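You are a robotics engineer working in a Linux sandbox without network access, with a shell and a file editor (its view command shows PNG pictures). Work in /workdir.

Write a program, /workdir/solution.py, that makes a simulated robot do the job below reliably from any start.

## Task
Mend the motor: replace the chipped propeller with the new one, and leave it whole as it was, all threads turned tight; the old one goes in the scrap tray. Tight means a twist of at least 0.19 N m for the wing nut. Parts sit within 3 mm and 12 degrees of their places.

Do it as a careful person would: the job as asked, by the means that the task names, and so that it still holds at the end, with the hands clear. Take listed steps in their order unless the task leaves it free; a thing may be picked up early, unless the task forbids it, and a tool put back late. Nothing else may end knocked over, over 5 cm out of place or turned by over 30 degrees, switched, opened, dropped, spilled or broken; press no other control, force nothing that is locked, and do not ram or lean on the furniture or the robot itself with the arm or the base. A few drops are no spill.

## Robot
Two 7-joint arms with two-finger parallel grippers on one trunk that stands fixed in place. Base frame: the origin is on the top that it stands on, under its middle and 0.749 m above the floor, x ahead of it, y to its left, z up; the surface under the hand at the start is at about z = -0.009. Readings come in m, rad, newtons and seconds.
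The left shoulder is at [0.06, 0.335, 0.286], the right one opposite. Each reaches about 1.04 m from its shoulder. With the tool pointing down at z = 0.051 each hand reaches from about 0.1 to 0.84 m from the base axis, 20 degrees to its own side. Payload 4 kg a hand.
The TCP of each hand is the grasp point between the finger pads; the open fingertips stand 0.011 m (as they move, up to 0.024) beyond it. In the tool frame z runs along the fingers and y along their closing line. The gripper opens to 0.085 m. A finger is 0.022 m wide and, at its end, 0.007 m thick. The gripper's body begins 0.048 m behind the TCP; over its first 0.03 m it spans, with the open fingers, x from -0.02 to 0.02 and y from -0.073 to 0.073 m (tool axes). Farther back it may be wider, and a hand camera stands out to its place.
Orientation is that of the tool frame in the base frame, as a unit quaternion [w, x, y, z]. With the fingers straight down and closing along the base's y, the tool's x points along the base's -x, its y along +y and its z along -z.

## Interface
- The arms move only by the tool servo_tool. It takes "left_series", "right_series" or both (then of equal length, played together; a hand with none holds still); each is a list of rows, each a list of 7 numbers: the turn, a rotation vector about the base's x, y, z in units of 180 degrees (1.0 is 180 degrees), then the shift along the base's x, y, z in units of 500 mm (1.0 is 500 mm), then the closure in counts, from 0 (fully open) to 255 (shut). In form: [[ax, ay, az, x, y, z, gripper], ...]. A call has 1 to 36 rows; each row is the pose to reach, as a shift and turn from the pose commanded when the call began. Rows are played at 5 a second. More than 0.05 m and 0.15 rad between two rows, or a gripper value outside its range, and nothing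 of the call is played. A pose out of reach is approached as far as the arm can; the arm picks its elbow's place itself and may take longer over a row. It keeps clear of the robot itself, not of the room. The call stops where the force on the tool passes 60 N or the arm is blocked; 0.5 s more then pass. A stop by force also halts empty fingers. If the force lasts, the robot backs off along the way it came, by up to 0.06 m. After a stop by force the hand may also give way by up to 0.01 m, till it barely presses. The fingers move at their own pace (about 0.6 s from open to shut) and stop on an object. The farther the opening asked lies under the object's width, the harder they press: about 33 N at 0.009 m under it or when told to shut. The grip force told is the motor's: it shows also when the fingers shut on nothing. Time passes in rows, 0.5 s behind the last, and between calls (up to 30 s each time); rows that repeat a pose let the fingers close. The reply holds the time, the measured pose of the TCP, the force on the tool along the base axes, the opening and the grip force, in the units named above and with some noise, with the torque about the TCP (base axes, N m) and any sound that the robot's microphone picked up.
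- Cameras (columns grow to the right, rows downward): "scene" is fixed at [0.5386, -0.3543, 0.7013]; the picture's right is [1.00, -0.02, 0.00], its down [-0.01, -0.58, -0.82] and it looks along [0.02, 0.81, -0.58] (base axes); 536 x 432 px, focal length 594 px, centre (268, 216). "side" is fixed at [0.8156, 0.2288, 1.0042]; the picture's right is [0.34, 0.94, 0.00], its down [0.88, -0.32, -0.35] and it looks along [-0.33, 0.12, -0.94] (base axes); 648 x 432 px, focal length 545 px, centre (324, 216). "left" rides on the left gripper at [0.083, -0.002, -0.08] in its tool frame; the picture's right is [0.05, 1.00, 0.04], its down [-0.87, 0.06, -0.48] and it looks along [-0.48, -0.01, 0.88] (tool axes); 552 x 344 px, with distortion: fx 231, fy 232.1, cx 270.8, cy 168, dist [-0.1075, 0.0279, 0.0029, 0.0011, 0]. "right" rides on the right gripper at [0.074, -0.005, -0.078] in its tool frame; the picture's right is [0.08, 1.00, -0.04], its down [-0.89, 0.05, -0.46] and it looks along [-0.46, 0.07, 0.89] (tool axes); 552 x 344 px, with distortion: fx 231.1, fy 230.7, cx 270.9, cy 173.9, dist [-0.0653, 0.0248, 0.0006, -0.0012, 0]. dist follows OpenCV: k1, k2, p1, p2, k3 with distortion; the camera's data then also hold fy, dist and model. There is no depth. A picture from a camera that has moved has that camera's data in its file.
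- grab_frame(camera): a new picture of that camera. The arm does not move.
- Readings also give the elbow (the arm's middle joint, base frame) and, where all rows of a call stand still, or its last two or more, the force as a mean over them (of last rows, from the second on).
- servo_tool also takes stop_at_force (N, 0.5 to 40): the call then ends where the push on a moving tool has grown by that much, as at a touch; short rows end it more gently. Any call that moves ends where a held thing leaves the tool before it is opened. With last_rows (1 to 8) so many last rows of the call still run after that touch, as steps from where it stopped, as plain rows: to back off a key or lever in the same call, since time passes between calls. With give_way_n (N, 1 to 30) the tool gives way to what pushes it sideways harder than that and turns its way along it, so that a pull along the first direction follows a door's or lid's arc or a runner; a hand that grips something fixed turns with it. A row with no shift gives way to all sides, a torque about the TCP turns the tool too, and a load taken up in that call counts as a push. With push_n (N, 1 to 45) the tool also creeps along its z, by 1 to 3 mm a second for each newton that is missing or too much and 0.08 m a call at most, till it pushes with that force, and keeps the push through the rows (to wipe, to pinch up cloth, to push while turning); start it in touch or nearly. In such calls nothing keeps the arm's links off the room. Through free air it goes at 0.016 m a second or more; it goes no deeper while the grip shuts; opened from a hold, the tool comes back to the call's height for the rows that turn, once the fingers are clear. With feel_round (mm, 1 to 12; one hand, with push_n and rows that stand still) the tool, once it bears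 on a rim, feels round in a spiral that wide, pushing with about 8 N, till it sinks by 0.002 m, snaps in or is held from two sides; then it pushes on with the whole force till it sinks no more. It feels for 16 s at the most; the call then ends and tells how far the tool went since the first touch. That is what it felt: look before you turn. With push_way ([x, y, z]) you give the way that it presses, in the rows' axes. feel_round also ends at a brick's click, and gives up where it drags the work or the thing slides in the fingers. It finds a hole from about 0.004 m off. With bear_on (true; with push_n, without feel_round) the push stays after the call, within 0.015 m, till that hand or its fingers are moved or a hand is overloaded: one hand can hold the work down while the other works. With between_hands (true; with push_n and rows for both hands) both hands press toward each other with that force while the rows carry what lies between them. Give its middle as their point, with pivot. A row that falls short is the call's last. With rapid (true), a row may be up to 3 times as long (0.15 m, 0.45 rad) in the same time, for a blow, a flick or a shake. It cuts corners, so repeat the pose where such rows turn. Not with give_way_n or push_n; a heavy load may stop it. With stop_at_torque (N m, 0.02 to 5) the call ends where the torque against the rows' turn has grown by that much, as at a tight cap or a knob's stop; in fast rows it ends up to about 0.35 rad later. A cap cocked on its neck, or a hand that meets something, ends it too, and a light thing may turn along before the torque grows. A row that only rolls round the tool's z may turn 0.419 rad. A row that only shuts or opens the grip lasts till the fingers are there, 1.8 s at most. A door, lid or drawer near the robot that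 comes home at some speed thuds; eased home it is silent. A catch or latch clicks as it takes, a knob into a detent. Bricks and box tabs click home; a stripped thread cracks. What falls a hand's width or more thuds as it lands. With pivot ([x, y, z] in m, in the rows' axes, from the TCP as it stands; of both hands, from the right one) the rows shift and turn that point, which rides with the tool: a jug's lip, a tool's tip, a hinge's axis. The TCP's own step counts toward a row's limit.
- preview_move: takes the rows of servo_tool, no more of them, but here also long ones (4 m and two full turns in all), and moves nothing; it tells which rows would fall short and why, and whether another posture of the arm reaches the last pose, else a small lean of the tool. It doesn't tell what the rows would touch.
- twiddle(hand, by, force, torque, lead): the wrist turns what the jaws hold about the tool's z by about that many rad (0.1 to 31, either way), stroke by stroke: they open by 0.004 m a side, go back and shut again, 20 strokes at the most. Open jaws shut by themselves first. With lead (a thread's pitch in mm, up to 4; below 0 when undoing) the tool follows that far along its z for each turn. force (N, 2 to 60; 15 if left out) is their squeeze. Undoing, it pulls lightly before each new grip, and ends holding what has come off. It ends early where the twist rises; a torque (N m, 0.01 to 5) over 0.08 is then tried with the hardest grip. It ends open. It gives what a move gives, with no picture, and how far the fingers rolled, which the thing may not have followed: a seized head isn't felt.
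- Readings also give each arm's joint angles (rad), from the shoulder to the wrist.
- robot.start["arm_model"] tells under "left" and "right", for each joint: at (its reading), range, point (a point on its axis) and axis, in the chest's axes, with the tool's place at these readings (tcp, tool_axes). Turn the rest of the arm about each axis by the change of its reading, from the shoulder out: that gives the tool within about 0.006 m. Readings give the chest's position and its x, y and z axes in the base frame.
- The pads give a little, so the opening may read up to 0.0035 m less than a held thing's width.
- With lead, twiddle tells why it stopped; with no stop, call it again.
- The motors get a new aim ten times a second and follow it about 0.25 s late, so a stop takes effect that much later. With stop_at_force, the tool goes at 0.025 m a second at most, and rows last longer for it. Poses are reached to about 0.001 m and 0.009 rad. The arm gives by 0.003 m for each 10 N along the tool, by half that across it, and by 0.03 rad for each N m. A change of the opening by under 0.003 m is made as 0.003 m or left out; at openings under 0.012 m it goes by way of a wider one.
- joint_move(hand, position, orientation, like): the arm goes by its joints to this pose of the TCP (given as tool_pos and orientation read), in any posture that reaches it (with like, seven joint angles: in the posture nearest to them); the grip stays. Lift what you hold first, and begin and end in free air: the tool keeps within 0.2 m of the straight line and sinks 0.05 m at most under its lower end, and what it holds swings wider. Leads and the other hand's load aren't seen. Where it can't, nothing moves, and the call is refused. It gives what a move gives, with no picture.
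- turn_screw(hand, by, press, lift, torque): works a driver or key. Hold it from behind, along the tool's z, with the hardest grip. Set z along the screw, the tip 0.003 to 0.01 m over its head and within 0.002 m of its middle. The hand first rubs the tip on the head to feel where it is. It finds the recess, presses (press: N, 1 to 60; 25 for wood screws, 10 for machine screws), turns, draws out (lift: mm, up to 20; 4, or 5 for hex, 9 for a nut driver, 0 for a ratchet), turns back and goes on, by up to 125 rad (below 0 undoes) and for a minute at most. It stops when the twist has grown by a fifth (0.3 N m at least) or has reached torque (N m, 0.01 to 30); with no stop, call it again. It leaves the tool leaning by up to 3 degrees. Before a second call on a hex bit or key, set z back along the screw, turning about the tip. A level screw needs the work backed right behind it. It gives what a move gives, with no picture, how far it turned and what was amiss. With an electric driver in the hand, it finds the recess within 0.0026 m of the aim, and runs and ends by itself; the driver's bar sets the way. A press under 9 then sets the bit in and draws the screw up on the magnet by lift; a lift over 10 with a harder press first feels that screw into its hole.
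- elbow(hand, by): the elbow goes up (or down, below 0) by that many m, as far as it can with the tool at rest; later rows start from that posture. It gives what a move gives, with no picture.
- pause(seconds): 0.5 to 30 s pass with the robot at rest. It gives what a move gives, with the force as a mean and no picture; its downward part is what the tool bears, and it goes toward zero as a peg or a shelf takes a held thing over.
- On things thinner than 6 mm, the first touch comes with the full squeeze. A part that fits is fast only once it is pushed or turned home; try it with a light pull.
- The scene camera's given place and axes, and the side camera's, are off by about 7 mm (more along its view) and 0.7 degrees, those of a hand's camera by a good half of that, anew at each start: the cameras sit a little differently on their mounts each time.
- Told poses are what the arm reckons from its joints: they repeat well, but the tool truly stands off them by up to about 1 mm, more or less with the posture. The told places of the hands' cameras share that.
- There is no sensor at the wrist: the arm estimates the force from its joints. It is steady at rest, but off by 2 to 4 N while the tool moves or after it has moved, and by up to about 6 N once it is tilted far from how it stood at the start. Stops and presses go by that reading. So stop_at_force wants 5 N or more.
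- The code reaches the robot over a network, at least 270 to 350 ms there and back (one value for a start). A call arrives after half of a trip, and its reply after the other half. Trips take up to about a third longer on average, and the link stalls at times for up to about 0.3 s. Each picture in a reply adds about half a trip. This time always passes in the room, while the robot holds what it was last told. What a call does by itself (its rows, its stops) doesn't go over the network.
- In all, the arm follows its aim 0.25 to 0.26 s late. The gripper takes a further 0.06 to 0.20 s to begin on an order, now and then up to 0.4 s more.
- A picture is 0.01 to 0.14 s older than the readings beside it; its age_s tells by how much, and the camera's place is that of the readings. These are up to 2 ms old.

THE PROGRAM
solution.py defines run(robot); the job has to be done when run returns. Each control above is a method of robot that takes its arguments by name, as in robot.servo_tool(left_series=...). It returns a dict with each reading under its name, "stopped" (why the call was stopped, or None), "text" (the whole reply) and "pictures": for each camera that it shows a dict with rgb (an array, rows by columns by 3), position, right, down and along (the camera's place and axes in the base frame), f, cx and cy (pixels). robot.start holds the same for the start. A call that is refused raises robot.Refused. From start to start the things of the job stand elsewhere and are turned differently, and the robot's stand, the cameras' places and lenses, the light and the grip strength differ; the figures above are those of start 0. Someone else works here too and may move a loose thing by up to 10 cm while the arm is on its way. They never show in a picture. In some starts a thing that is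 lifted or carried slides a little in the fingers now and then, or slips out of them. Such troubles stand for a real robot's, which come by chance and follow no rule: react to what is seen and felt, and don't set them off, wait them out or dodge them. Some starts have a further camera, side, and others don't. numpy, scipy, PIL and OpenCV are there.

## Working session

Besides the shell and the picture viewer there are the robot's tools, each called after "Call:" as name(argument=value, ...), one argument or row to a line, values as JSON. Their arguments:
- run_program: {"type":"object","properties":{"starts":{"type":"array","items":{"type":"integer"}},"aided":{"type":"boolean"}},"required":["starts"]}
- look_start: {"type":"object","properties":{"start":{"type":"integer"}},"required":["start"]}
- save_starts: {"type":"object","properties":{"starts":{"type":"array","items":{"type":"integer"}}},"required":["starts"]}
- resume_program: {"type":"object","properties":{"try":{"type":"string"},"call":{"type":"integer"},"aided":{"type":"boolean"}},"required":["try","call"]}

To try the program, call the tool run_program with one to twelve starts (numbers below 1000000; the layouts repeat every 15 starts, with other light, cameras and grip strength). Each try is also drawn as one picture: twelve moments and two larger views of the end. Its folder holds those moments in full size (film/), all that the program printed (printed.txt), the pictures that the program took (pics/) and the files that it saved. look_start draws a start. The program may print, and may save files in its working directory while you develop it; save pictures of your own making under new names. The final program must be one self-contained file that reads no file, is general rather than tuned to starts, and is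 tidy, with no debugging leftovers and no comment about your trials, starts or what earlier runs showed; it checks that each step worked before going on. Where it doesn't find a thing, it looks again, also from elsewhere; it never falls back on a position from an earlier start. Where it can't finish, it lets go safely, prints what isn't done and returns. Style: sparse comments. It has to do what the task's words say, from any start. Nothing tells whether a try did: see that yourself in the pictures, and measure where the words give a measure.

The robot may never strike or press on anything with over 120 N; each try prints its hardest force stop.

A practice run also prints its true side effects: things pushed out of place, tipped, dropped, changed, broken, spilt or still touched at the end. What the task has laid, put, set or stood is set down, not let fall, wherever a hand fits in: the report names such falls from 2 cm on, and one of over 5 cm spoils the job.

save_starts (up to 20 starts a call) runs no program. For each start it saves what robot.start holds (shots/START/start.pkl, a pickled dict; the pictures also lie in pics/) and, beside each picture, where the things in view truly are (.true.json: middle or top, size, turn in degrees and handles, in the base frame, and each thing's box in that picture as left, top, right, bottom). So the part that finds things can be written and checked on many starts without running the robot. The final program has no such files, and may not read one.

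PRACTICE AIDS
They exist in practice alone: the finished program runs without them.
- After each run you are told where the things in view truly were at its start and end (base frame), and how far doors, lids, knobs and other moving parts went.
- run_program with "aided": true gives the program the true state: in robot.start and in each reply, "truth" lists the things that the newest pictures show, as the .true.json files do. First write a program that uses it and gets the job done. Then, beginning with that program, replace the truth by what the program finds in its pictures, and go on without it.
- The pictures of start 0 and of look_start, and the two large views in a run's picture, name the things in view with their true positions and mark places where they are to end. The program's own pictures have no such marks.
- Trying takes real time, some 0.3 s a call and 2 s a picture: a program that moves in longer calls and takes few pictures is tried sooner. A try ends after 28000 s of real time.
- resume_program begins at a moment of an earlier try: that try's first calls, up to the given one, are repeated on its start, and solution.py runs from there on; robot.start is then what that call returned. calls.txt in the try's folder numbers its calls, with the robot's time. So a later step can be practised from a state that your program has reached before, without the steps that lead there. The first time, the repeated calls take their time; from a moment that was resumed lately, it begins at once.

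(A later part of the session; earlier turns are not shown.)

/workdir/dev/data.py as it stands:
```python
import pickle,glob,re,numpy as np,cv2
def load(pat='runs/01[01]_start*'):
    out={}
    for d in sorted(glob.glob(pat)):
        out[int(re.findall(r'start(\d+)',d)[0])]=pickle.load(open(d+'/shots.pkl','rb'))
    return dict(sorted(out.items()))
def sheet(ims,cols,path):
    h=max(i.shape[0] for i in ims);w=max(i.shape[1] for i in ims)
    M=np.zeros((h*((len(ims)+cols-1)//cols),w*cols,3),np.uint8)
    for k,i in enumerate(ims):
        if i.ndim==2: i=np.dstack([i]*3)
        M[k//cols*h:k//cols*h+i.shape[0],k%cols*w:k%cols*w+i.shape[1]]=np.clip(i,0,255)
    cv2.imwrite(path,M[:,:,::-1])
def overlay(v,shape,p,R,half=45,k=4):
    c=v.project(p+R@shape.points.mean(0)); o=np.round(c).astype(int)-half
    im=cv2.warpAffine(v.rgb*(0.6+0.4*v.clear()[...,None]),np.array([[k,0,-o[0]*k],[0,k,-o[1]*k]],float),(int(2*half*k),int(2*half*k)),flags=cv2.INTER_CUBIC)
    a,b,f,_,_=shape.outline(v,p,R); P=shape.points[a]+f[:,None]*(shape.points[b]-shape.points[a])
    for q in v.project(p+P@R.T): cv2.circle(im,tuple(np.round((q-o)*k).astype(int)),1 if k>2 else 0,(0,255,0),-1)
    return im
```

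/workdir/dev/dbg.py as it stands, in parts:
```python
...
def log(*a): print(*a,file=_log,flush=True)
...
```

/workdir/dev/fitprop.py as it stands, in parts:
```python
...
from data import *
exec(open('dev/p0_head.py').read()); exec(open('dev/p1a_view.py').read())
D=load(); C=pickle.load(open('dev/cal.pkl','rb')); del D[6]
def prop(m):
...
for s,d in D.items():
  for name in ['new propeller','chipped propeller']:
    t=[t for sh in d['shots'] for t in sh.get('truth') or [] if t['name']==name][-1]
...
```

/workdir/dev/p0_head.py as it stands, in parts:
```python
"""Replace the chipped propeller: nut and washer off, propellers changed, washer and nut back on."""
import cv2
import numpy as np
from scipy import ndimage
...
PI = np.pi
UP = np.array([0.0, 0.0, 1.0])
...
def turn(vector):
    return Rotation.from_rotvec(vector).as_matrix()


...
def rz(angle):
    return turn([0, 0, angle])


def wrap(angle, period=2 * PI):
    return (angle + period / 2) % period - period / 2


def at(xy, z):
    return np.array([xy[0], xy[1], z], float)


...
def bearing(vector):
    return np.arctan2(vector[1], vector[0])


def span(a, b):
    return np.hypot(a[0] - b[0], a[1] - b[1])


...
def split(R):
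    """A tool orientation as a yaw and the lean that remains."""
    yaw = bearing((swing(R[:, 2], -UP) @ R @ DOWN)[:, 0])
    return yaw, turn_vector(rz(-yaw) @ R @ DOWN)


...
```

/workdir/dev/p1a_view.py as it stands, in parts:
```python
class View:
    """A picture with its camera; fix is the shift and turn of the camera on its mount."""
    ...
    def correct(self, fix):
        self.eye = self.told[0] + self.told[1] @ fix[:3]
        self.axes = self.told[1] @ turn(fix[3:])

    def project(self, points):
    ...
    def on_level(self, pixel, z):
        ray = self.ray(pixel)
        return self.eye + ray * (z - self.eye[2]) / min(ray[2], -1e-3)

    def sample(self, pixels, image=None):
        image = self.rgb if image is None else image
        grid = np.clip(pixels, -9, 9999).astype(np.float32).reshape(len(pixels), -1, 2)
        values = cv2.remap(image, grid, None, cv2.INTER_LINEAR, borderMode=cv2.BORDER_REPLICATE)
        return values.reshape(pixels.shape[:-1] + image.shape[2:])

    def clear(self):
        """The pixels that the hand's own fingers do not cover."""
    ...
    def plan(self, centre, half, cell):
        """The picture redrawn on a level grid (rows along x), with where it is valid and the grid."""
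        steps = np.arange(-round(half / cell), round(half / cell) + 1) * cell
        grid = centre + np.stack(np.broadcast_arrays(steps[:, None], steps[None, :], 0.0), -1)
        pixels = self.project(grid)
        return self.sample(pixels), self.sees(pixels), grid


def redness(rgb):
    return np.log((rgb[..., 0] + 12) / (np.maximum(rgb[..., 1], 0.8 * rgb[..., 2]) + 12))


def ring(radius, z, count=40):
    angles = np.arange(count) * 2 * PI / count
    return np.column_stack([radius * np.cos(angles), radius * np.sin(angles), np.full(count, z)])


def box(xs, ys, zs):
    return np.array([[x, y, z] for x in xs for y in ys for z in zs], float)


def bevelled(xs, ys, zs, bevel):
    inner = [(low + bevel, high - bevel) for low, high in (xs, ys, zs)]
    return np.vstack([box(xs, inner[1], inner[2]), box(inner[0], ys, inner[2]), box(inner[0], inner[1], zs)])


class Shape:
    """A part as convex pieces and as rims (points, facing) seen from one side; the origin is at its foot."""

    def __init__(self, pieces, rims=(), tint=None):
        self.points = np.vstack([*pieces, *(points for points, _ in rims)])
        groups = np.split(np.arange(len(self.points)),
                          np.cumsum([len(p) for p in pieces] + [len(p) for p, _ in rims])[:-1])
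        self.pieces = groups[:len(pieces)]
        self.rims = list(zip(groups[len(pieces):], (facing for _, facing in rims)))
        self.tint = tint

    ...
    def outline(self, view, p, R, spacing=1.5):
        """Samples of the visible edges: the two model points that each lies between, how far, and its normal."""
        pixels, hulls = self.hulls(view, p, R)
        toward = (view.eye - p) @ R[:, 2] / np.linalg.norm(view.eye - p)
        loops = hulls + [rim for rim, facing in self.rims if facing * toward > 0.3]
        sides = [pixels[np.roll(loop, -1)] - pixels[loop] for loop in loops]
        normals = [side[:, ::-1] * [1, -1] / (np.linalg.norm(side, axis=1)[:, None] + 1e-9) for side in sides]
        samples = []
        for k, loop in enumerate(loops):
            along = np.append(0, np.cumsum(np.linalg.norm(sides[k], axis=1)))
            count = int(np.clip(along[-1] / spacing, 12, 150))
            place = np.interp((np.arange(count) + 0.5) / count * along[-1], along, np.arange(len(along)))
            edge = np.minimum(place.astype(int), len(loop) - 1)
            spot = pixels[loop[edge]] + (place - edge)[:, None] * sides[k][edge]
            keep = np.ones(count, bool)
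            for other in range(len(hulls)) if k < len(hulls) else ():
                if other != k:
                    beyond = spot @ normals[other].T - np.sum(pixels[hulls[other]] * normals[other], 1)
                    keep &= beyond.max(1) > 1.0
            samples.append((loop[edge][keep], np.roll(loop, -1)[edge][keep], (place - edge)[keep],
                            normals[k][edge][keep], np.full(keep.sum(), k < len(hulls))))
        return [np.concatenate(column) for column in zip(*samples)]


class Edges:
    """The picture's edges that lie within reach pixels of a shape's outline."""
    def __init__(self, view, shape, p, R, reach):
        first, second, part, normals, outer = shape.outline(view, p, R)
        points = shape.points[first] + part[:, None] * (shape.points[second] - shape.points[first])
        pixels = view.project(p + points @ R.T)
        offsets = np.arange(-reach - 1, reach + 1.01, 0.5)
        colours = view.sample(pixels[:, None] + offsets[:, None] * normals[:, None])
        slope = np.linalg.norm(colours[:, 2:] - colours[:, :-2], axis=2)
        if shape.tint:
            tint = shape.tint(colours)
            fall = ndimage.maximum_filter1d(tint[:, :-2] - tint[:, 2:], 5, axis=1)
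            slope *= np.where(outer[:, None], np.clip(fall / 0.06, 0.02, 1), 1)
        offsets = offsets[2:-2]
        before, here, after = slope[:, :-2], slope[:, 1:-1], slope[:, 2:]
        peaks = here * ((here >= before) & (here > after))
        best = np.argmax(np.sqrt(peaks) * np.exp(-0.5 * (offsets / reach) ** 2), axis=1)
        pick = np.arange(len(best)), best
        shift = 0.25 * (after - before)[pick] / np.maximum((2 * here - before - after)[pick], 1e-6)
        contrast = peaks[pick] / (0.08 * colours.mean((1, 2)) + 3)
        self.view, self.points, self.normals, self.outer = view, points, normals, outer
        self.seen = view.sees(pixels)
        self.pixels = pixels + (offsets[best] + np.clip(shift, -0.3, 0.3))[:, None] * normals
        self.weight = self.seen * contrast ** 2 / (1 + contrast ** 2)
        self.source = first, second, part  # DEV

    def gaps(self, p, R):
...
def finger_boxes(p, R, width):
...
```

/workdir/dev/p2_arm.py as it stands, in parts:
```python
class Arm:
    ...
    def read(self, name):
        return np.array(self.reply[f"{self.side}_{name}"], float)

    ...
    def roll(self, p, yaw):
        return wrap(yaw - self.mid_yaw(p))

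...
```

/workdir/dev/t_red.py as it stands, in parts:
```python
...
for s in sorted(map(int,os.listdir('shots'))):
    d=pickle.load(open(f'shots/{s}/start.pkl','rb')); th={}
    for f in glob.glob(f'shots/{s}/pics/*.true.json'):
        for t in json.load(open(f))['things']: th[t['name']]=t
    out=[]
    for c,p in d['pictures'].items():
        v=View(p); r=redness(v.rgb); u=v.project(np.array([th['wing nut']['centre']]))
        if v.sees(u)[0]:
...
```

```bash
cd /workdir; python3 - <<'E'
s=open('dev/p1a_view.py').read()
s=s.replace('''seen from one side; the origin is at its foot."""''','''seen from one side, about its middle."""''')
s=s.replace('''        groups = np.split(''','''        self.height = np.ptp(self.points[:, 2])
        self.points[:, 2] -= self.height / 2
        groups = np.split(''')
open('dev/p1a_view.py','w').write(s)
s=open('dev/p0_head.py').read()
s=s.replace('import cv2\n','from collections import namedtuple\n\nimport cv2\n')
open('dev/p0_head.py','w').write(s)
E
cat > dev/p1b_find.py <<'E'
def millimetres(*pieces):
    return [np.vstack(piece) / 1000 for piece in pieces]


WING = bevelled((9.3, 21.8), (-2.9, 2.9), (3.3, 21), 1.25)
BOSS = [ring(10.4, 0), ring(10.8, 0.4), ring(10.8, 14.7), ring(10.4, 15.1)]
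BLADE = np.array([(22, -10.1, 9.5), (49.6, -20.9, 10.8), (75.2, -23.4, 13.3), (90.5, -19.4, 14.7),
                  (98.6, -10.6, 17.5), (97.5, -4.6, 17.8), (89.7, 6, 19.5), (76.1, 14.8, 20.9),
                  (59.8, 18, 22.5), (46.3, 18.3, 23.1), (22.2, 10.9, 24.2)])
HUB = [ring(26, 0), ring(26, 25.3), ring(21, 34)]
OPPOSITE = [-1, -1, 1]
NUT = Shape(millimetres(BOSS, WING, WING * OPPOSITE), [(ring(0.0052, 0.0151), 1), (ring(0.0052, 0), -1)], redness)
PROPELLER = Shape(millimetres(HUB, BLADE, BLADE * OPPOSITE),
                  [(ring(0.0051, 0.034), 1), (ring(0.021, 0.034), 1), (ring(0.0255, 0), -1)])
WASHER = Shape(millimetres([ring(13.9, 0), ring(13.9, 8.2), ring(13.2, 9)]),
               [(ring(0.0052, 0.009), 1), (ring(0.0052, 0), -1)])
TRAY = Shape([np.vstack([box((-0.065, 0.065), (-0.125, 0.125), (0.019, 0.022)),
                         box((-0.062, 0.062), (-0.122, 0.122), (0,))])])

# Heights over the bench of the propeller's seat, the washer's, the nut's and the shaft's end.
PROPELLER_SEAT, WASHER_SEAT, NUT_SEAT, SHAFT_END = 0.070, 0.104, 0.113, 0.125
PITCH = 0.0015

Pose = namedtuple("Pose", "p R score", defaults=[0.0])
LEVEL = np.array([0.01, 0.01, 1e-5, 1e-5, 1e-5, 0.2])
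UPRIGHT = np.array([0.01, 0.01, 0.005, 1e-5, 1e-5, 0.2])
ON_SHAFT = np.array([0.0003, 0.0003, 0.004, 1e-5, 1e-5, 0.2])
LOOSE = np.array([0.01, 0.01, 0.005, 0.2, 0.2, 0.2])


def yaw_of(pose):
    return bearing(pose.R[:, 0])


def fit(shape, views, guess, slack, reaches=(6, 4, 2.5, 2), frame=np.eye(3)):
    """Lay a shape's outline on the pictures' edges; slack is the doubt in its shift and turn along frame."""
    def pose(x):
        x = x * slack
        return guess.p + frame @ x[:3], turn(frame @ x[3:]) @ guess.R

    def errors(x):
        p, R = pose(x)
        return np.concatenate([e.errors(p, R, reach / 2) for e in edges] + [x])

    x = np.zeros(6)
    for reach in reaches:
        edges = [Edges(view, shape, *pose(x), reach) for view in views]
        x = least_squares(errors, x, max_nfev=4, method="lm" if False else "trf").x
    return Pose(*pose(x), np.mean([e.score(*pose(x)) for e in edges]))


def best_fit(shape, views, guesses, slack, frame=np.eye(3)):
    rough = sorted((fit(shape, views, guess, slack, (6, 3), frame) for guess in guesses), key=lambda f: -f.score)
    fine = [fit(shape, views, guess, slack, (4, 2.5, 2, 2), frame) for guess in rough[:3]]
    return max(fine, key=lambda f: f.score, default=Pose(np.zeros(3), np.eye(3)))


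def red_spots(view, z):
    """Red patches of about the nut's size, as (pixel, point on the level z)."""
    red, spots = redness(view.rgb) * view.clear(), []
    for level in (0.45, 0.6, 0.8):
        mask = cv2.morphologyEx((red > level).astype(np.uint8), cv2.MORPH_CLOSE, np.ones((3, 3), np.uint8))
        count, labels, stats, centres = cv2.connectedComponentsWithStats(mask)
        for k in np.flatnonzero(stats[1:, cv2.CC_STAT_AREA] > 12) + 1:
            p = view.on_level(centres[k], z)
            depth = (p - view.eye) @ view.axes[:, 2]
            area = stats[k, cv2.CC_STAT_AREA] * depth ** 3 / np.linalg.norm(p - view.eye) / np.prod(view.focal)
            if 1.2e-4 < area < 1.5e-3 and all(span(p, other) > 0.025 for _, other in spots):
                if np.percentile(red[labels == k], 75) > level + 0.1:
                    spots.append((centres[k], p))
    return spots


def motor_places(views):
    """Where a red patch stands on something dark, the likeliest first."""
    z = NUT_SEAT + 0.005
    body = np.vstack([ring(0.022, -0.04, 12), ring(0.03, -0.07, 12)])
    spots = []
    for k, view in enumerate(views):
        bright = np.percentile(view.rgb.max(2), 75)
        for _, p in red_spots(view, z):
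            colours = view.sample(view.project(p + body))
            dark = np.mean((colours.max(1) < 0.7 * bright) & (redness(colours) < 0.3))
            if dark > 0.4 and np.hypot(*p[:2]) < 1.2:
                spots.append((k, p, dark))
    places = []
    for _, p, _ in spots:
        near = {k: (q, dark) for k, q, dark in spots if span(p, q) < 0.04}
        places.append((sum(dark ** 2 for _, dark in near.values()), np.mean([q for q, _ in near.values()], 0)))
    return [p for _, p in sorted(places, key=lambda place: -place[0])]


def motor_in(view, near):
    """The poses of the nut and of the propeller under it, if the picture shows them close to a point."""
    for _, p in sorted(red_spots(view, near[2]), key=lambda spot: span(spot[1], near)):
        if span(p, near) < 0.06:
            nut = best_fit(NUT, [view], [Pose(p, rz(a)) for a in np.arange(6) * PI / 6], LEVEL)
            under = nut.p - 0.0375 * UP
            propeller = best_fit(PROPELLER, [view], [Pose(under, rz(a)) for a in np.arange(20) * PI / 20], ON_SHAFT)
            if nut.score > 0.35 and propeller.score > 0.25:
                return nut, propeller
    return None


def calibrate(views, nut, z_doubt, fix=None):
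    """The hand camera's error on its mount and the nut's pose, from pictures of the nut from all round."""
    doubt = np.array([0.02, 0.02, z_doubt, 0.3, 0.004, 0.004, 0.006, 0.007, 0.007, 0.007])
    first = np.r_[nut.p, yaw_of(nut), np.zeros(6)]

    def apply(x):
        values = first + x * doubt
        for view in views:
            view.correct(values[4:])
        return values[:3], rz(values[3])

    def spot_errors(x):
        p, _ = apply(x)
        return np.concatenate([view.project(p) - pixel for view, pixel in spots] + [x])

    def edge_errors(x):
        p, R = apply(x)
        return np.concatenate([e.errors(p, R, reach / 2) for e in edges] + [x])

    if fix is None:
        spots = [(view, pixel) for view in views for pixel, p in red_spots(view, nut.p[2]) if span(p, nut.p) < 0.04]
        x = least_squares(spot_errors, np.zeros(10), loss="soft_l1", f_scale=2).x
    else:
        x = np.r_[np.zeros(4), fix] / doubt
    for reach in (6, 4, 3, 2, 2):
        p, R = apply(x)
        edges = [Edges(view, NUT, p, R, reach) for view in views]
        x = least_squares(edge_errors, x, max_nfev=8).x
    p, R = apply(x)
    return (x * doubt)[4:], Pose(p, R, np.mean([e.score(p, R) for e in edges]))


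def outline_peaks(shape, view, centre, half, cell, turns, count=4):
    """Places on a level where the picture's edges run like the shape's outline in one of the given turns."""
    image, valid, grid = view.plan(centre, half, cell)
    image = cv2.GaussianBlur(image, (0, 0), 1.2)
    gx, gy = np.gradient(image, axis=(0, 1))
    total = np.sum(gx * gx + gy * gy, 2) + (0.03 * image.mean(2) + 1) ** 2
    field = np.dstack([np.sum(gx * gx - gy * gy, 2), np.sum(2 * gx * gy, 2)]) * (valid / total)[..., None]
    radius = int(np.linalg.norm(shape.points, axis=1).max() / cell) + 3
    field = np.pad(field, ((radius, radius), (radius, radius), (0, 0))).astype(np.float32)
    above = View({"rgb": np.zeros((1, 1, 3)), "position": 50 * UP, "right": [0, 1, 0], "down": [1, 0, 0],
                  "along": -UP, "f": 50 / cell, "cx": radius + 0.5, "cy": radius + 0.5})
    scores = []
    for R in turns:
        points, normals, _ = shape.outline(above, np.zeros(3), R, 1.0)
        columns, rows = np.round(above.project(points @ R.T)).astype(int).T
        ny, nx = normals.T
        pattern = np.zeros((2 * radius + 1, 2 * radius + 1, 2), np.float32)
        np.add.at(pattern, (rows, columns), np.column_stack([nx * nx - ny * ny, 2 * nx * ny]) / len(points))
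        scores.append(cv2.matchTemplate(field, pattern, cv2.TM_CCORR))
    score, which = np.max(scores, 0), np.argmax(scores, 0)
    peaks = np.argwhere((score == ndimage.maximum_filter(score, radius // 2 | 1)) & (score > 0.12))
    peaks = sorted(map(tuple, peaks), key=lambda peak: -score[peak])[:count]
    return [Pose(grid[peak], turns[which[peak]], score[peak]) for peak in peaks]


def footprint(grid, pose, half_x, half_y):
    local = (grid - pose.p) @ rz(yaw_of(pose))
    return (np.abs(local[..., 0]) < half_x) & (np.abs(local[..., 1]) < half_y)


def bare_bench(image, sample):
    """The cells of a plan that are smooth and coloured like most of the sample's cells."""
    logs = np.log(cv2.GaussianBlur(image, (0, 0), 0.8) + 12)
    slope = np.linalg.norm(np.concatenate(np.gradient(logs, axis=(0, 1)), 2), axis=2)
    logs -= np.median(logs[sample], 0)
    light = logs.mean(2)
    return (np.linalg.norm(logs - light[..., None], axis=2) < 0.1) & (np.abs(light) < 0.45) & (slope < 0.12)


E
python3 - <<'E'
s=open('/workdir/dev/p1a_view.py').read()
s=s.replace('''        """Samples of the visible edges: the two model points that each lies between, how far, and its normal."""''','''        """Points on the visible edges, their normals in the picture, and which of them bound the part."""''')
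s=s.replace('''            spot = pixels[loop[edge]] + (place - edge)[:, None] * sides[k][edge]
''','''            part = (place - edge)[:, None]
            spot = pixels[loop[edge]] + part * sides[k][edge]
            points = (1 - part) * self.points[loop[edge]] + part * self.points[np.roll(loop, -1)[edge]]
''')
s=s.replace('''            samples.append((loop[edge][keep], np.roll(loop, -1)[edge][keep], (place - edge)[keep],
                            normals[k][edge][keep], np.full(keep.sum(), k < len(hulls))))''','''            samples.append((points[keep], normals[k][edge][keep], np.full(keep.sum(), k < len(hulls))))''')
s=s.replace('''        first, second, part, normals, outer = shape.outline(view, p, R)
        points = shape.points[first] + part[:, None] * (shape.points[second] - shape.points[first])
''','''        points, normals, outer = shape.outline(view, p, R)
''').replace("        self.source = first, second, part  # DEV\n","")
open('/workdir/dev/p1a_view.py','w').write(s)
s=open('/workdir/dev/data.py').read()
s=s.replace("a,b,f,_,_=shape.outline(v,p,R); P=shape.points[a]+f[:,None]*(shape.points[b]-shape.points[a])","P=shape.outline(v,p,R)[0]")
open('/workdir/dev/data.py','w').write(s)
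s=open('/workdir/dev/p1b_find.py').read()
s=s.replace(', method="lm" if False else "trf"','')
open('/workdir/dev/p1b_find.py','w').write(s)
E
cat > dev/base.py <<'E'
import os; os.environ['OMP_NUM_THREADS']='1'; os.environ['OPENBLAS_NUM_THREADS']='1'
import sys,json,time; sys.path.insert(0,'dev')
from data import *
for _f in ['p0_head','p1a_view','p1b_find','p2_arm']: exec(compile(open(f'dev/{_f}.py').read(),f'dev/{_f}.py','exec'))
np.set_printoptions(suppress=True,linewidth=200)
E
cat > dev/t_motor.py <<'E'
from base import *
for s in sorted(map(int,os.listdir('shots'))):
    d=pickle.load(open(f'shots/{s}/start.pkl','rb')); th={}
    for f in glob.glob(f'shots/{s}/pics/*.true.json'):
        for t in json.load(open(f))['things']: th[t['name']]=t
    out=[]
    for cams in (['scene','left','right','side'],['scene','left','right'],['scene']):
        P=motor_places([View(d['pictures'][c]) for c in cams if c in d['pictures']])
        out.append([int(1000*span(p,th['wing nut']['centre'])) for p in P])
    if any(not o or o[0]>30 for o in out[:2]) or len(set(out[0]))>1: print(s,out)
E
python3 dev/t_motor.py
cat > dev/t_cal.py <<'E'
from base import *
D=load(); ims=[]; C={}
for s,d in D.items():
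    T={t['name']:t for sh in d['shots'] for t in sh.get('truth') or [] if 'centre' in t}
    err=lambda f,n: '%s %.1f %.2f'%(((f.p-T[n]['centre'])*1e3).round(1),np.degrees(wrap(yaw_of(f)-np.radians(T[n]['yaw']),PI)),f.score) if n in T else 'n/a %.2f'%f.score
    vs=[View(x['pic'],fingers=finger_boxes(x['p'],x['R'],x['opening'])) for x in d['shots'] if x['tag']=='view']
    t0=time.time()
    nut,old=motor_in(vs[0],at(T['wing nut']['centre'],0.118)); a='%.2f %.2f'%(nut.score,old.score)
    fix,nut=calibrate(vs,nut,0.01); b=err(nut,'wing nut')
    fix,nut=calibrate(vs,Pose(at(nut.p,T['wing nut']['centre'][2]),nut.R),1e-4,fix+np.r_[vs[0].axes.T@UP*(T['wing nut']['centre'][2]-nut.p[2]),0,0,0]); C[s]=fix
    old=fit(PROPELLER,vs,Pose(nut.p-0.0375*UP,old.R),ON_SHAFT); z0=old.p[2]-0.087
    new=best_fit(PROPELLER,vs[:3],[g for v in vs[:3] for g in outline_peaks(PROPELLER,v,at(nut.p,z0+0.017),0.42,0.003,[rz(a) for a in np.arange(24)*PI/24]) if span(g.p,nut.p)>0.08],LEVEL)
    tray=best_fit(TRAY,vs[:3],[g._replace(p=at(g.p,z0+0.011)) for v in vs[:3] for g in outline_peaks(TRAY,v,at(nut.p,z0+0.02),0.42,0.004,[rz(a) for a in np.arange(45)*PI/45],2)],LEVEL)
    print(s,a,'| nut',b,err(nut,'wing nut'),'| old',err(old,'chipped propeller'),'| new',err(new,'new propeller'),'| tray',err(tray,'scrap tray'),'%.1fs'%(time.time()-t0))
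    seen=False;free=True
    for v in vs[:3]:
        im,valid,grid=v.plan(at(nut.p,z0),0.5,0.005); seen=seen|valid; smp=valid&footprint(grid,new,0.12,0.1)
        free=free&(bare_bench(im,smp)|~valid) if smp.sum()>50 else free
        if v is vs[0]: base=im*valid[...,None]
        else: base=np.where((base.sum(2)==0)[...,None],im*valid[...,None],base)
    base[...,1]+=60*(seen&free); ims.append(base)
sheet(ims,8,'v/a.png'); pickle.dump(C,open('dev/cal.pkl','wb'))
E
python3 dev/t_cal.py
```

```text
0 [[4, 4, 4, 4, 216, 216, 133], [2, 2, 2, 207, 133], [12, 207, 133]]
1 [[11, 11, 11, 11, 231, 231], [13, 13, 13, 225], [30, 225]]
2 [[5, 5, 5, 5, 297], [6, 6, 6], [17]]
3 [[1, 1, 1, 1, 261], [0, 0, 0], [4]]
5 [[6, 6, 6, 6, 260], [6, 6, 6], [18]]
7 [[5, 5, 5, 5, 242], [8, 8, 8], [19]]
9 [[10, 10, 10, 10, 282, 282], [13, 13, 13, 273], [15, 273]]
10 [[3, 3, 3, 3, 241], [1, 1, 1], [5]]
11 [[10, 10, 271], [17, 271], [17, 271]]
12 [[5, 5, 5, 5, 303], [10, 10, 10], [28]]
13 [[3, 3, 3, 3, 224, 224], [5, 5, 5, 220], [4, 220]]
15 [[1, 1, 1, 1, 241], [3, 3, 3], [10]]
16 [[3, 3, 3, 292], [4, 4], [4]]
18 [[6, 6, 6, 6, 277], [7, 7, 7, 277], [277, 18]]
19 [[4, 4, 4, 4, 260, 219], [7, 7, 7, 260, 219], [22, 260, 219]]
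20 [[5, 5, 5, 5, 237], [8, 8, 8], [12]]
23 [[19, 16, 16, 27, 352], [16, 16, 16], [38]]
24 [[6, 6, 6, 6, 307], [5, 5, 5], [11]]
26 [[6, 6, 6, 284, 284], [6, 6, 290], [15, 290]]
30 [[4, 4, 4, 4, 233], [6, 6, 6], [13]]
31 [[3, 3, 3, 3, 288], [3, 3, 3], [1]]
36 [[3, 3, 825, 894], [825, 3, 894], []]
41 [[9, 9, 9, 261, 261], [14, 14, 261, 261], [25, 257]]
51 [[2, 2, 2, 843, 917], [7, 7, 843, 917], [18]]
66 [[1, 1, 234], [5, 234], []]
71 [[3, 3, 3, 277], [5, 5, 277], [7, 277]]
81 [[4, 4, 250, 250], [4, 4, 246], [17]]
0 0.60 0.50 | nut [-0.3 -0.1 -1.3] 0.1 0.76 [-0.3 -0.1 -0. ] 0.1 0.76 | old [-0.2 -0.1 -0.8] 0.0 0.52 | new [ 0.8  0.5 -0.8] 0.1 0.75 | tray [ 0.3 -0.4 -0.8] 0.3 0.61 2.6s
1 0.72 0.56 | nut [-0.   0.3 -0.7] -0.2 0.81 [-0.   0.3 -0. ] -0.2 0.81 | old [-0.   0.4  0.3] -0.3 0.56 | new [0.3 1.1 0.3] 0.3 0.57 | tray [-3.4  3.6  0.3] 0.1 0.53 2.3s
3 0.52 0.55 | nut [ 0.2  0.5 -2.1] 0.3 0.78 [ 0.2  0.5 -0. ] 0.3 0.78 | old [0.2 0.6 0.3] 0.2 0.54 | new [0.9 1.5 0.3] -0.4 0.58 | tray [-1.8  4.1  0.3] 0.0 0.55 2.3s
4 0.69 0.50 | nut [ 0.8 -0.   3.4] 0.8 0.78 [ 0.8 -0.   0. ] 0.8 0.78 | old [ 0.8  0.  -0.5] 0.5 0.51 | new [ 1.1 -0.  -0.5] -0.2 0.51 | tray [ 0.1  0.3 -0.5] 0.0 0.55 2.3s
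5 0.63 0.49 | nut [0.2 0.3 3.5] -0.0 0.73 [0.1 0.3 0. ] -0.1 0.73 | old [0.1 0.3 0.1] -0.0 0.50 | new [0.1 1.  0.1] 0.1 0.53 | tray [-1.2 -0.6  0.1] -0.3 0.58 2.5s
6 0.64 0.41 | nut [-1.2 -0.1  4.6] -0.1 0.69 [-1.2 -0.1  0. ] -0.1 0.69 | old [-1.3 -0.1  0.6] -0.6 0.50 | new [-1.  -2.3  0.6] 0.5 0.36 | tray [-1.8  0.6  0.6] -0.5 0.60 2.3s
7 0.55 0.54 | nut [-0.7  0.1 -1.1] 0.3 0.77 [-0.7  0.1 -0. ] 0.3 0.77 | old [-0.7  0.2  0.2] 0.0 0.55 | new [-0.2  0.2  0.2] 0.1 0.71 | tray [-0.8 -0.7  0.2] -0.2 0.58 2.3s
8 0.73 0.53 | nut [-1.2  0.   4.1] -0.8 0.77 [-1.2  0.   0. ] -0.8 0.77 | old [-1.3 -0.  -0. ] -0.8 0.54 | new [-3.1 -0.4 -0. ] -0.4 0.55 | tray [-1.4 -3.4 -0.1] -0.6 0.65 2.3s
9 0.69 0.52 | nut [-0.2  1.3  6.1] 0.1 0.78 [-0.2  1.3  0. ] 0.1 0.78 | old [-0.4  1.3  0.7] -0.2 0.53 | new [-0.9  1.2  0.7] 0.1 0.63 | tray [-1.6 -0.7  0.7] -0.1 0.72 2.3s
10 0.46 0.40 | nut [-0.2 -0.1 -2.4] 0.2 0.68 [-0.2 -0.1 -0. ] 0.1 0.68 | old [-0.1  0.  -0.1] 0.2 0.49 | new [ 0.4 -1.  -0.1] 0.2 0.70 | tray [-0.5  0.8 -0.1] 0.4 0.56 2.4s
11 0.78 0.59 | nut [-0.4 -0.5 -1.1] -0.2 0.72 [-0.4 -0.5 -0. ] -0.1 0.72 | old [-0.5 -0.7  0.4] -0.5 0.56 | new [-0.5 -1.3  0.4] -0.1 0.56 | tray [ 2.8 -0.5  0.4] -0.0 0.59 2.4s
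12 0.59 0.57 | nut [ 0.7  0.4 -1.4] -0.2 0.78 [ 0.7  0.4 -0. ] -0.2 0.78 | old [ 0.9  0.4 -0.2] -0.4 0.56 | new [ 1.4 -0.2 -0.2] 0.0 0.82 | tray [ 0.1  0.2 -0.2] 0.5 0.64 2.3s
13 0.60 0.52 | nut [0.2 0.3 2.8] -0.0 0.72 [0.2 0.3 0. ] -0.0 0.72 | old [0.2 0.2 0.3] -0.1 0.51 | new [ 0.8 -0.8  0.3] 0.2 0.67 | tray [-1.2 -1.   0.3] 0.3 0.65 2.4s
14 0.73 0.59 | nut [0.8 1.4 2.8] 0.5 0.79 [0.8 1.4 0. ] 0.5 0.78 | old [0.8 1.5 0.5] 0.4 0.57 | new [1.3 1.6 0.5] 0.3 0.56 | tray [-0.4  0.9  0.5] 0.2 0.67 2.4s
17 0.63 0.50 | nut [0.  0.  2.4] 0.4 0.73 [0. 0. 0.] 0.4 0.73 | old [0.  0.1 0.5] 0.2 0.48 | new [ 1.  -0.5  0.5] 0.3 0.71 | tray [-0.7  0.7  0.5] -0.2 0.50 2.5s
19 0.52 0.57 | nut [ 0.5 -0.   1.5] 0.4 0.78 [ 0.5 -0.   0. ] 0.4 0.78 | old [ 0.4 -0.  -0.3] 0.2 0.55 | new [-0.5  0.  -0.3] -0.5 0.54 | tray [-0.3 -1.  -0.3] -0.3 0.69 2.4s
```

View /workdir/v/a.png

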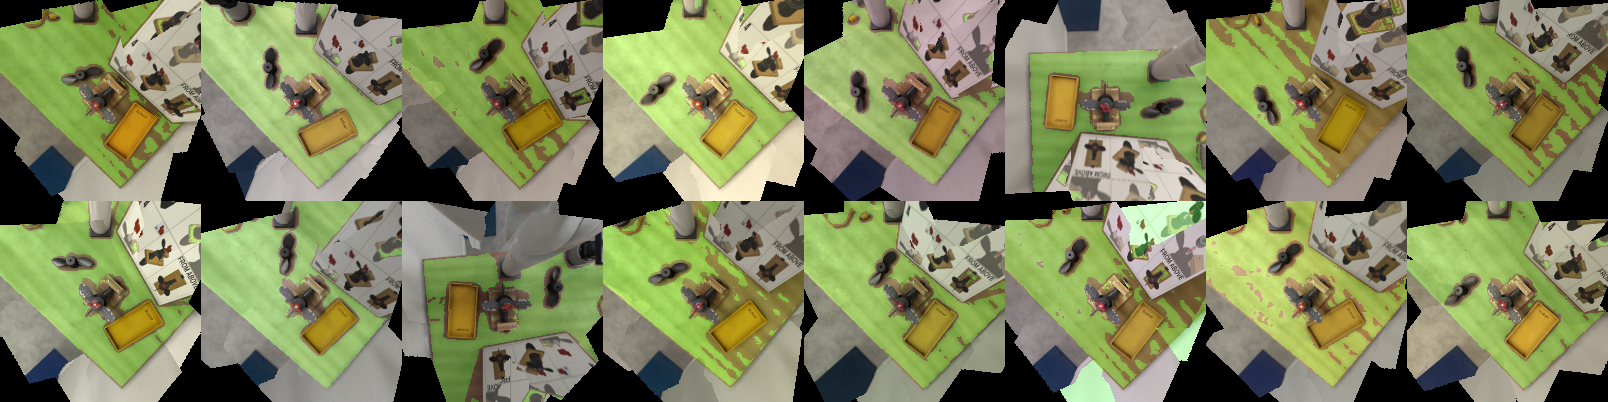

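```bash
cd /workdir; ls; ls dev; cat dev/p0_head.py dev/p1a_view.py
```

```text
dev
mont.py
pics
runs
shots
solution.py
start0
summ.py
v
base.py
c1.py
cal.pkl
data.py
dbg.py
e1.py
e2.py
e3.py
e4.py
e5.py
e6.py
e7.py
fitnut.py
fitprop.py
ik.py
lib0.py
p0_head.py
p1a_view.py
p1b_find.py
p2_arm.py
prop.pkl
t_cal.py
t_motor.py
t_red.py
"""Replace the chipped propeller: nut and washer off, propellers changed, washer and nut back on."""
from collections import namedtuple

import cv2
import numpy as np
from scipy import ndimage
from scipy.optimize import least_squares
from scipy.spatial.transform import Rotation

PI = np.pi
UP = np.array([0.0, 0.0, 1.0])
DOWN = np.diag([-1.0, 1.0, -1.0])


class Failed(Exception):
    """A step that cannot be finished."""


class Dropped(Exception):
    """The held part has left the fingers."""


def turn(vector):
    return Rotation.from_rotvec(vector).as_matrix()


def turn_vector(matrix):
    return Rotation.from_matrix(matrix).as_rotvec()


def rz(angle):
    return turn([0, 0, angle])


def wrap(angle, period=2 * PI):
    return (angle + period / 2) % period - period / 2


def at(xy, z):
    return np.array([xy[0], xy[1], z], float)


def heading(angle):
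    return np.array([np.cos(angle), np.sin(angle), 0.0])


def bearing(vector):
    return np.arctan2(vector[1], vector[0])


def span(a, b):
    return np.hypot(a[0] - b[0], a[1] - b[1])


def swing(a, b):
    """The shortest turn that takes the unit vector a to b."""
    axis = np.cross(a, b)
    size = np.linalg.norm(axis)
    return turn(axis / max(size, 1e-12) * np.arctan2(size, np.dot(a, b)))


def split(R):
    """A tool orientation as a yaw and the lean that remains."""
    yaw = bearing((swing(R[:, 2], -UP) @ R @ DOWN)[:, 0])
    return yaw, turn_vector(rz(-yaw) @ R @ DOWN)


def tool(yaw, lean=0.0):
    """Fingers down, leaning about their closing line; the wrist moves toward heading(yaw)."""
    return rz(yaw) @ turn([0, lean, 0]) @ DOWN


class View:
    """A picture with its camera; fix is the shift and turn of the camera on its mount."""

    def __init__(self, picture, fix=np.zeros(6), fingers=()):
        self.rgb = cv2.GaussianBlur(picture["rgb"].astype(np.float32), (0, 0), 0.6)
        self.size = np.array(self.rgb.shape[1::-1])
        self.focal = np.array([picture["f"], picture.get("fy", picture["f"])])
        self.centre = np.array([picture["cx"], picture["cy"]]) - 0.5
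        self.dist = np.array(picture.get("dist", np.zeros(5)), float)
        axes = np.column_stack([picture["right"], picture["down"], picture["along"]])
        self.told = np.array(picture["position"], float), Rotation.from_matrix(axes).as_matrix()
        self.fingers = fingers
        self.correct(fix)

    def correct(self, fix):
        self.eye = self.told[0] + self.told[1] @ fix[:3]
        self.axes = self.told[1] @ turn(fix[3:])

    def project(self, points):
        local = (np.asarray(points) - self.eye) @ self.axes
        x, y = np.moveaxis(local[..., :2] / np.maximum(local[..., 2:], 1e-3), -1, 0)
        k1, k2, p1, p2, k3 = self.dist
        r2 = np.minimum(x * x + y * y, 3.5)
        radial = 1 + r2 * (k1 + r2 * (k2 + r2 * k3))
        near = r2 < 3.5
        u = x * radial + near * (2 * p1 * x * y + p2 * (r2 + 2 * x * x))
        v = y * radial + near * (2 * p2 * x * y + p1 * (r2 + 2 * y * y))
        return np.stack([u, v], -1) * self.focal + self.centre

    def ray(self, pixel):
        flat = ((np.asarray(pixel, float) - self.centre) / self.focal).reshape(1, 1, 2)
        flat = cv2.undistortPointsIter(flat, np.eye(3), self.dist, None, None, (cv2.TERM_CRITERIA_COUNT, 30, 0))
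        ray = self.axes @ np.append(flat.ravel(), 1.0)
        return ray / np.linalg.norm(ray)

    def on_level(self, pixel, z):
        ray = self.ray(pixel)
        return self.eye + ray * (z - self.eye[2]) / min(ray[2], -1e-3)

    def sample(self, pixels, image=None):
        image = self.rgb if image is None else image
        grid = np.clip(pixels, -9, 9999).astype(np.float32).reshape(len(pixels), -1, 2)
        values = cv2.remap(image, grid, None, cv2.INTER_LINEAR, borderMode=cv2.BORDER_REPLICATE)
        return values.reshape(pixels.shape[:-1] + image.shape[2:])

    def clear(self):
        """The pixels that the hand's own fingers do not cover."""
        mask = np.zeros(self.rgb.shape[:2], np.float32)
        mask[3:-3, 3:-3] = 1
        for corners in self.fingers:
            pixels = np.clip(self.project(corners), -3000, 3000)
            cv2.fillConvexPoly(mask, cv2.convexHull(np.round(pixels).astype(np.int32)), 0)
        return mask

    def sees(self, pixels):
        return self.sample(pixels, self.clear()) > 0.99

    def plan(self, centre, half, cell):
        """The picture redrawn on a level grid (rows along x), with where it is valid and the grid."""
        steps = np.arange(-round(half / cell), round(half / cell) + 1) * cell
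        grid = centre + np.stack(np.broadcast_arrays(steps[:, None], steps[None, :], 0.0), -1)
        pixels = self.project(grid)
        return self.sample(pixels), self.sees(pixels), grid


def redness(rgb):
    return np.log((rgb[..., 0] + 12) / (np.maximum(rgb[..., 1], 0.8 * rgb[..., 2]) + 12))


def ring(radius, z, count=40):
    angles = np.arange(count) * 2 * PI / count
    return np.column_stack([radius * np.cos(angles), radius * np.sin(angles), np.full(count, z)])


def box(xs, ys, zs):
    return np.array([[x, y, z] for x in xs for y in ys for z in zs], float)


def bevelled(xs, ys, zs, bevel):
    inner = [(low + bevel, high - bevel) for low, high in (xs, ys, zs)]
    return np.vstack([box(xs, inner[1], inner[2]), box(inner[0], ys, inner[2]), box(inner[0], inner[1], zs)])


class Shape:
    """A part as convex pieces and as rims (points, facing) seen from one side, about its middle."""

    def __init__(self, pieces, rims=(), tint=None):
        self.points = np.vstack([*pieces, *(points for points, _ in rims)])
        self.height = np.ptp(self.points[:, 2])
        self.points[:, 2] -= self.height / 2
        groups = np.split(np.arange(len(self.points)),
                          np.cumsum([len(p) for p in pieces] + [len(p) for p, _ in rims])[:-1])
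        self.pieces = groups[:len(pieces)]
        self.rims = list(zip(groups[len(pieces):], (facing for _, facing in rims)))
        self.tint = tint

    def hulls(self, view, p, R):
        pixels = view.project(p + self.points @ R.T)
        return pixels, [piece[cv2.convexHull(pixels[piece].astype(np.float32), returnPoints=False).ravel()]
                        for piece in self.pieces]

    def outline(self, view, p, R, spacing=1.5):
        """Points on the visible edges, their normals in the picture, and which of them bound the part."""
        pixels, hulls = self.hulls(view, p, R)
        toward = (view.eye - p) @ R[:, 2] / np.linalg.norm(view.eye - p)
        loops = hulls + [rim for rim, facing in self.rims if facing * toward > 0.3]
        sides = [pixels[np.roll(loop, -1)] - pixels[loop] for loop in loops]
        normals = [side[:, ::-1] * [1, -1] / (np.linalg.norm(side, axis=1)[:, None] + 1e-9) for side in sides]
        samples = []
        for k, loop in enumerate(loops):
            along = np.append(0, np.cumsum(np.linalg.norm(sides[k], axis=1)))
            count = int(np.clip(along[-1] / spacing, 12, 150))
            place = np.interp((np.arange(count) + 0.5) / count * along[-1], along, np.arange(len(along)))
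            edge = np.minimum(place.astype(int), len(loop) - 1)
            part = (place - edge)[:, None]
            spot = pixels[loop[edge]] + part * sides[k][edge]
            points = (1 - part) * self.points[loop[edge]] + part * self.points[np.roll(loop, -1)[edge]]
            keep = np.ones(count, bool)
            for other in range(len(hulls)) if k < len(hulls) else ():
                if other != k:
                    beyond = spot @ normals[other].T - np.sum(pixels[hulls[other]] * normals[other], 1)
                    keep &= beyond.max(1) > 1.0
            samples.append((points[keep], normals[k][edge][keep], np.full(keep.sum(), k < len(hulls))))
        return [np.concatenate(column) for column in zip(*samples)]


class Edges:
    """The picture's edges that lie within reach pixels of a shape's outline."""

    def __init__(self, view, shape, p, R, reach):
        points, normals, outer = shape.outline(view, p, R)
        pixels = view.project(p + points @ R.T)
        offsets = np.arange(-reach - 1, reach + 1.01, 0.5)
        colours = view.sample(pixels[:, None] + offsets[:, None] * normals[:, None])
        slope = np.linalg.norm(colours[:, 2:] - colours[:, :-2], axis=2)
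        if shape.tint:
            tint = shape.tint(colours)
            fall = ndimage.maximum_filter1d(tint[:, :-2] - tint[:, 2:], 5, axis=1)
            slope *= np.where(outer[:, None], np.clip(fall / 0.06, 0.02, 1), 1)
        offsets = offsets[2:-2]
        before, here, after = slope[:, :-2], slope[:, 1:-1], slope[:, 2:]
        peaks = here * ((here >= before) & (here > after))
        best = np.argmax(np.sqrt(peaks) * np.exp(-0.5 * (offsets / reach) ** 2), axis=1)
        pick = np.arange(len(best)), best
        shift = 0.25 * (after - before)[pick] / np.maximum((2 * here - before - after)[pick], 1e-6)
        contrast = peaks[pick] / (0.08 * colours.mean((1, 2)) + 3)
        self.view, self.points, self.normals, self.outer = view, points, normals, outer
        self.seen = view.sees(pixels)
        self.pixels = pixels + (offsets[best] + np.clip(shift, -0.3, 0.3))[:, None] * normals
        self.weight = self.seen * contrast ** 2 / (1 + contrast ** 2)

    def gaps(self, p, R):
        return np.sum((self.view.project(p + self.points @ R.T) - self.pixels) * self.normals, 1)

    def errors(self, p, R, scale):
        gaps = self.gaps(p, R)
        return gaps * np.sqrt(self.weight / (1 + (gaps / scale) ** 2))

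    def score(self, p, R):
        """The share of the outline in view that lies on a clear edge."""
        return np.sum(self.weight * np.exp(-0.5 * (self.gaps(p, R) / 0.7) ** 2)) / max(
            self.seen.sum(), 0.5 * len(self.seen))


def tip_length(width):
    """How far the fingertips stand beyond the TCP at an opening."""
    return np.sqrt(0.0571 ** 2 - (width / 2 - 0.0058) ** 2) - 0.0332


def finger_boxes(p, R, width):
    half, tip = width / 2, tip_length(width)
    boxes = [box((-0.022, 0.022), (-0.08, 0.08), (-0.075, -0.045))]
    for side in (-1, 1):
        boxes.append(box((-0.0125, 0.0125), (side * (half - 0.001), side * (half + 0.009)), (-0.03, tip + 0.0015)))
        boxes.append(np.vstack([box((-0.015, 0.015), (side * (half + 0.004), side * (half + 0.018)), (tip - 0.015,)),
                                box((-0.022, 0.022), (side * (half - 0.002), side * (half + 0.035)), (tip - 0.04,)),
                                box((-0.022, 0.022), (0, side * 0.08), (-0.06,))]))
    return [p + corners @ R.T for corners in boxes]
```

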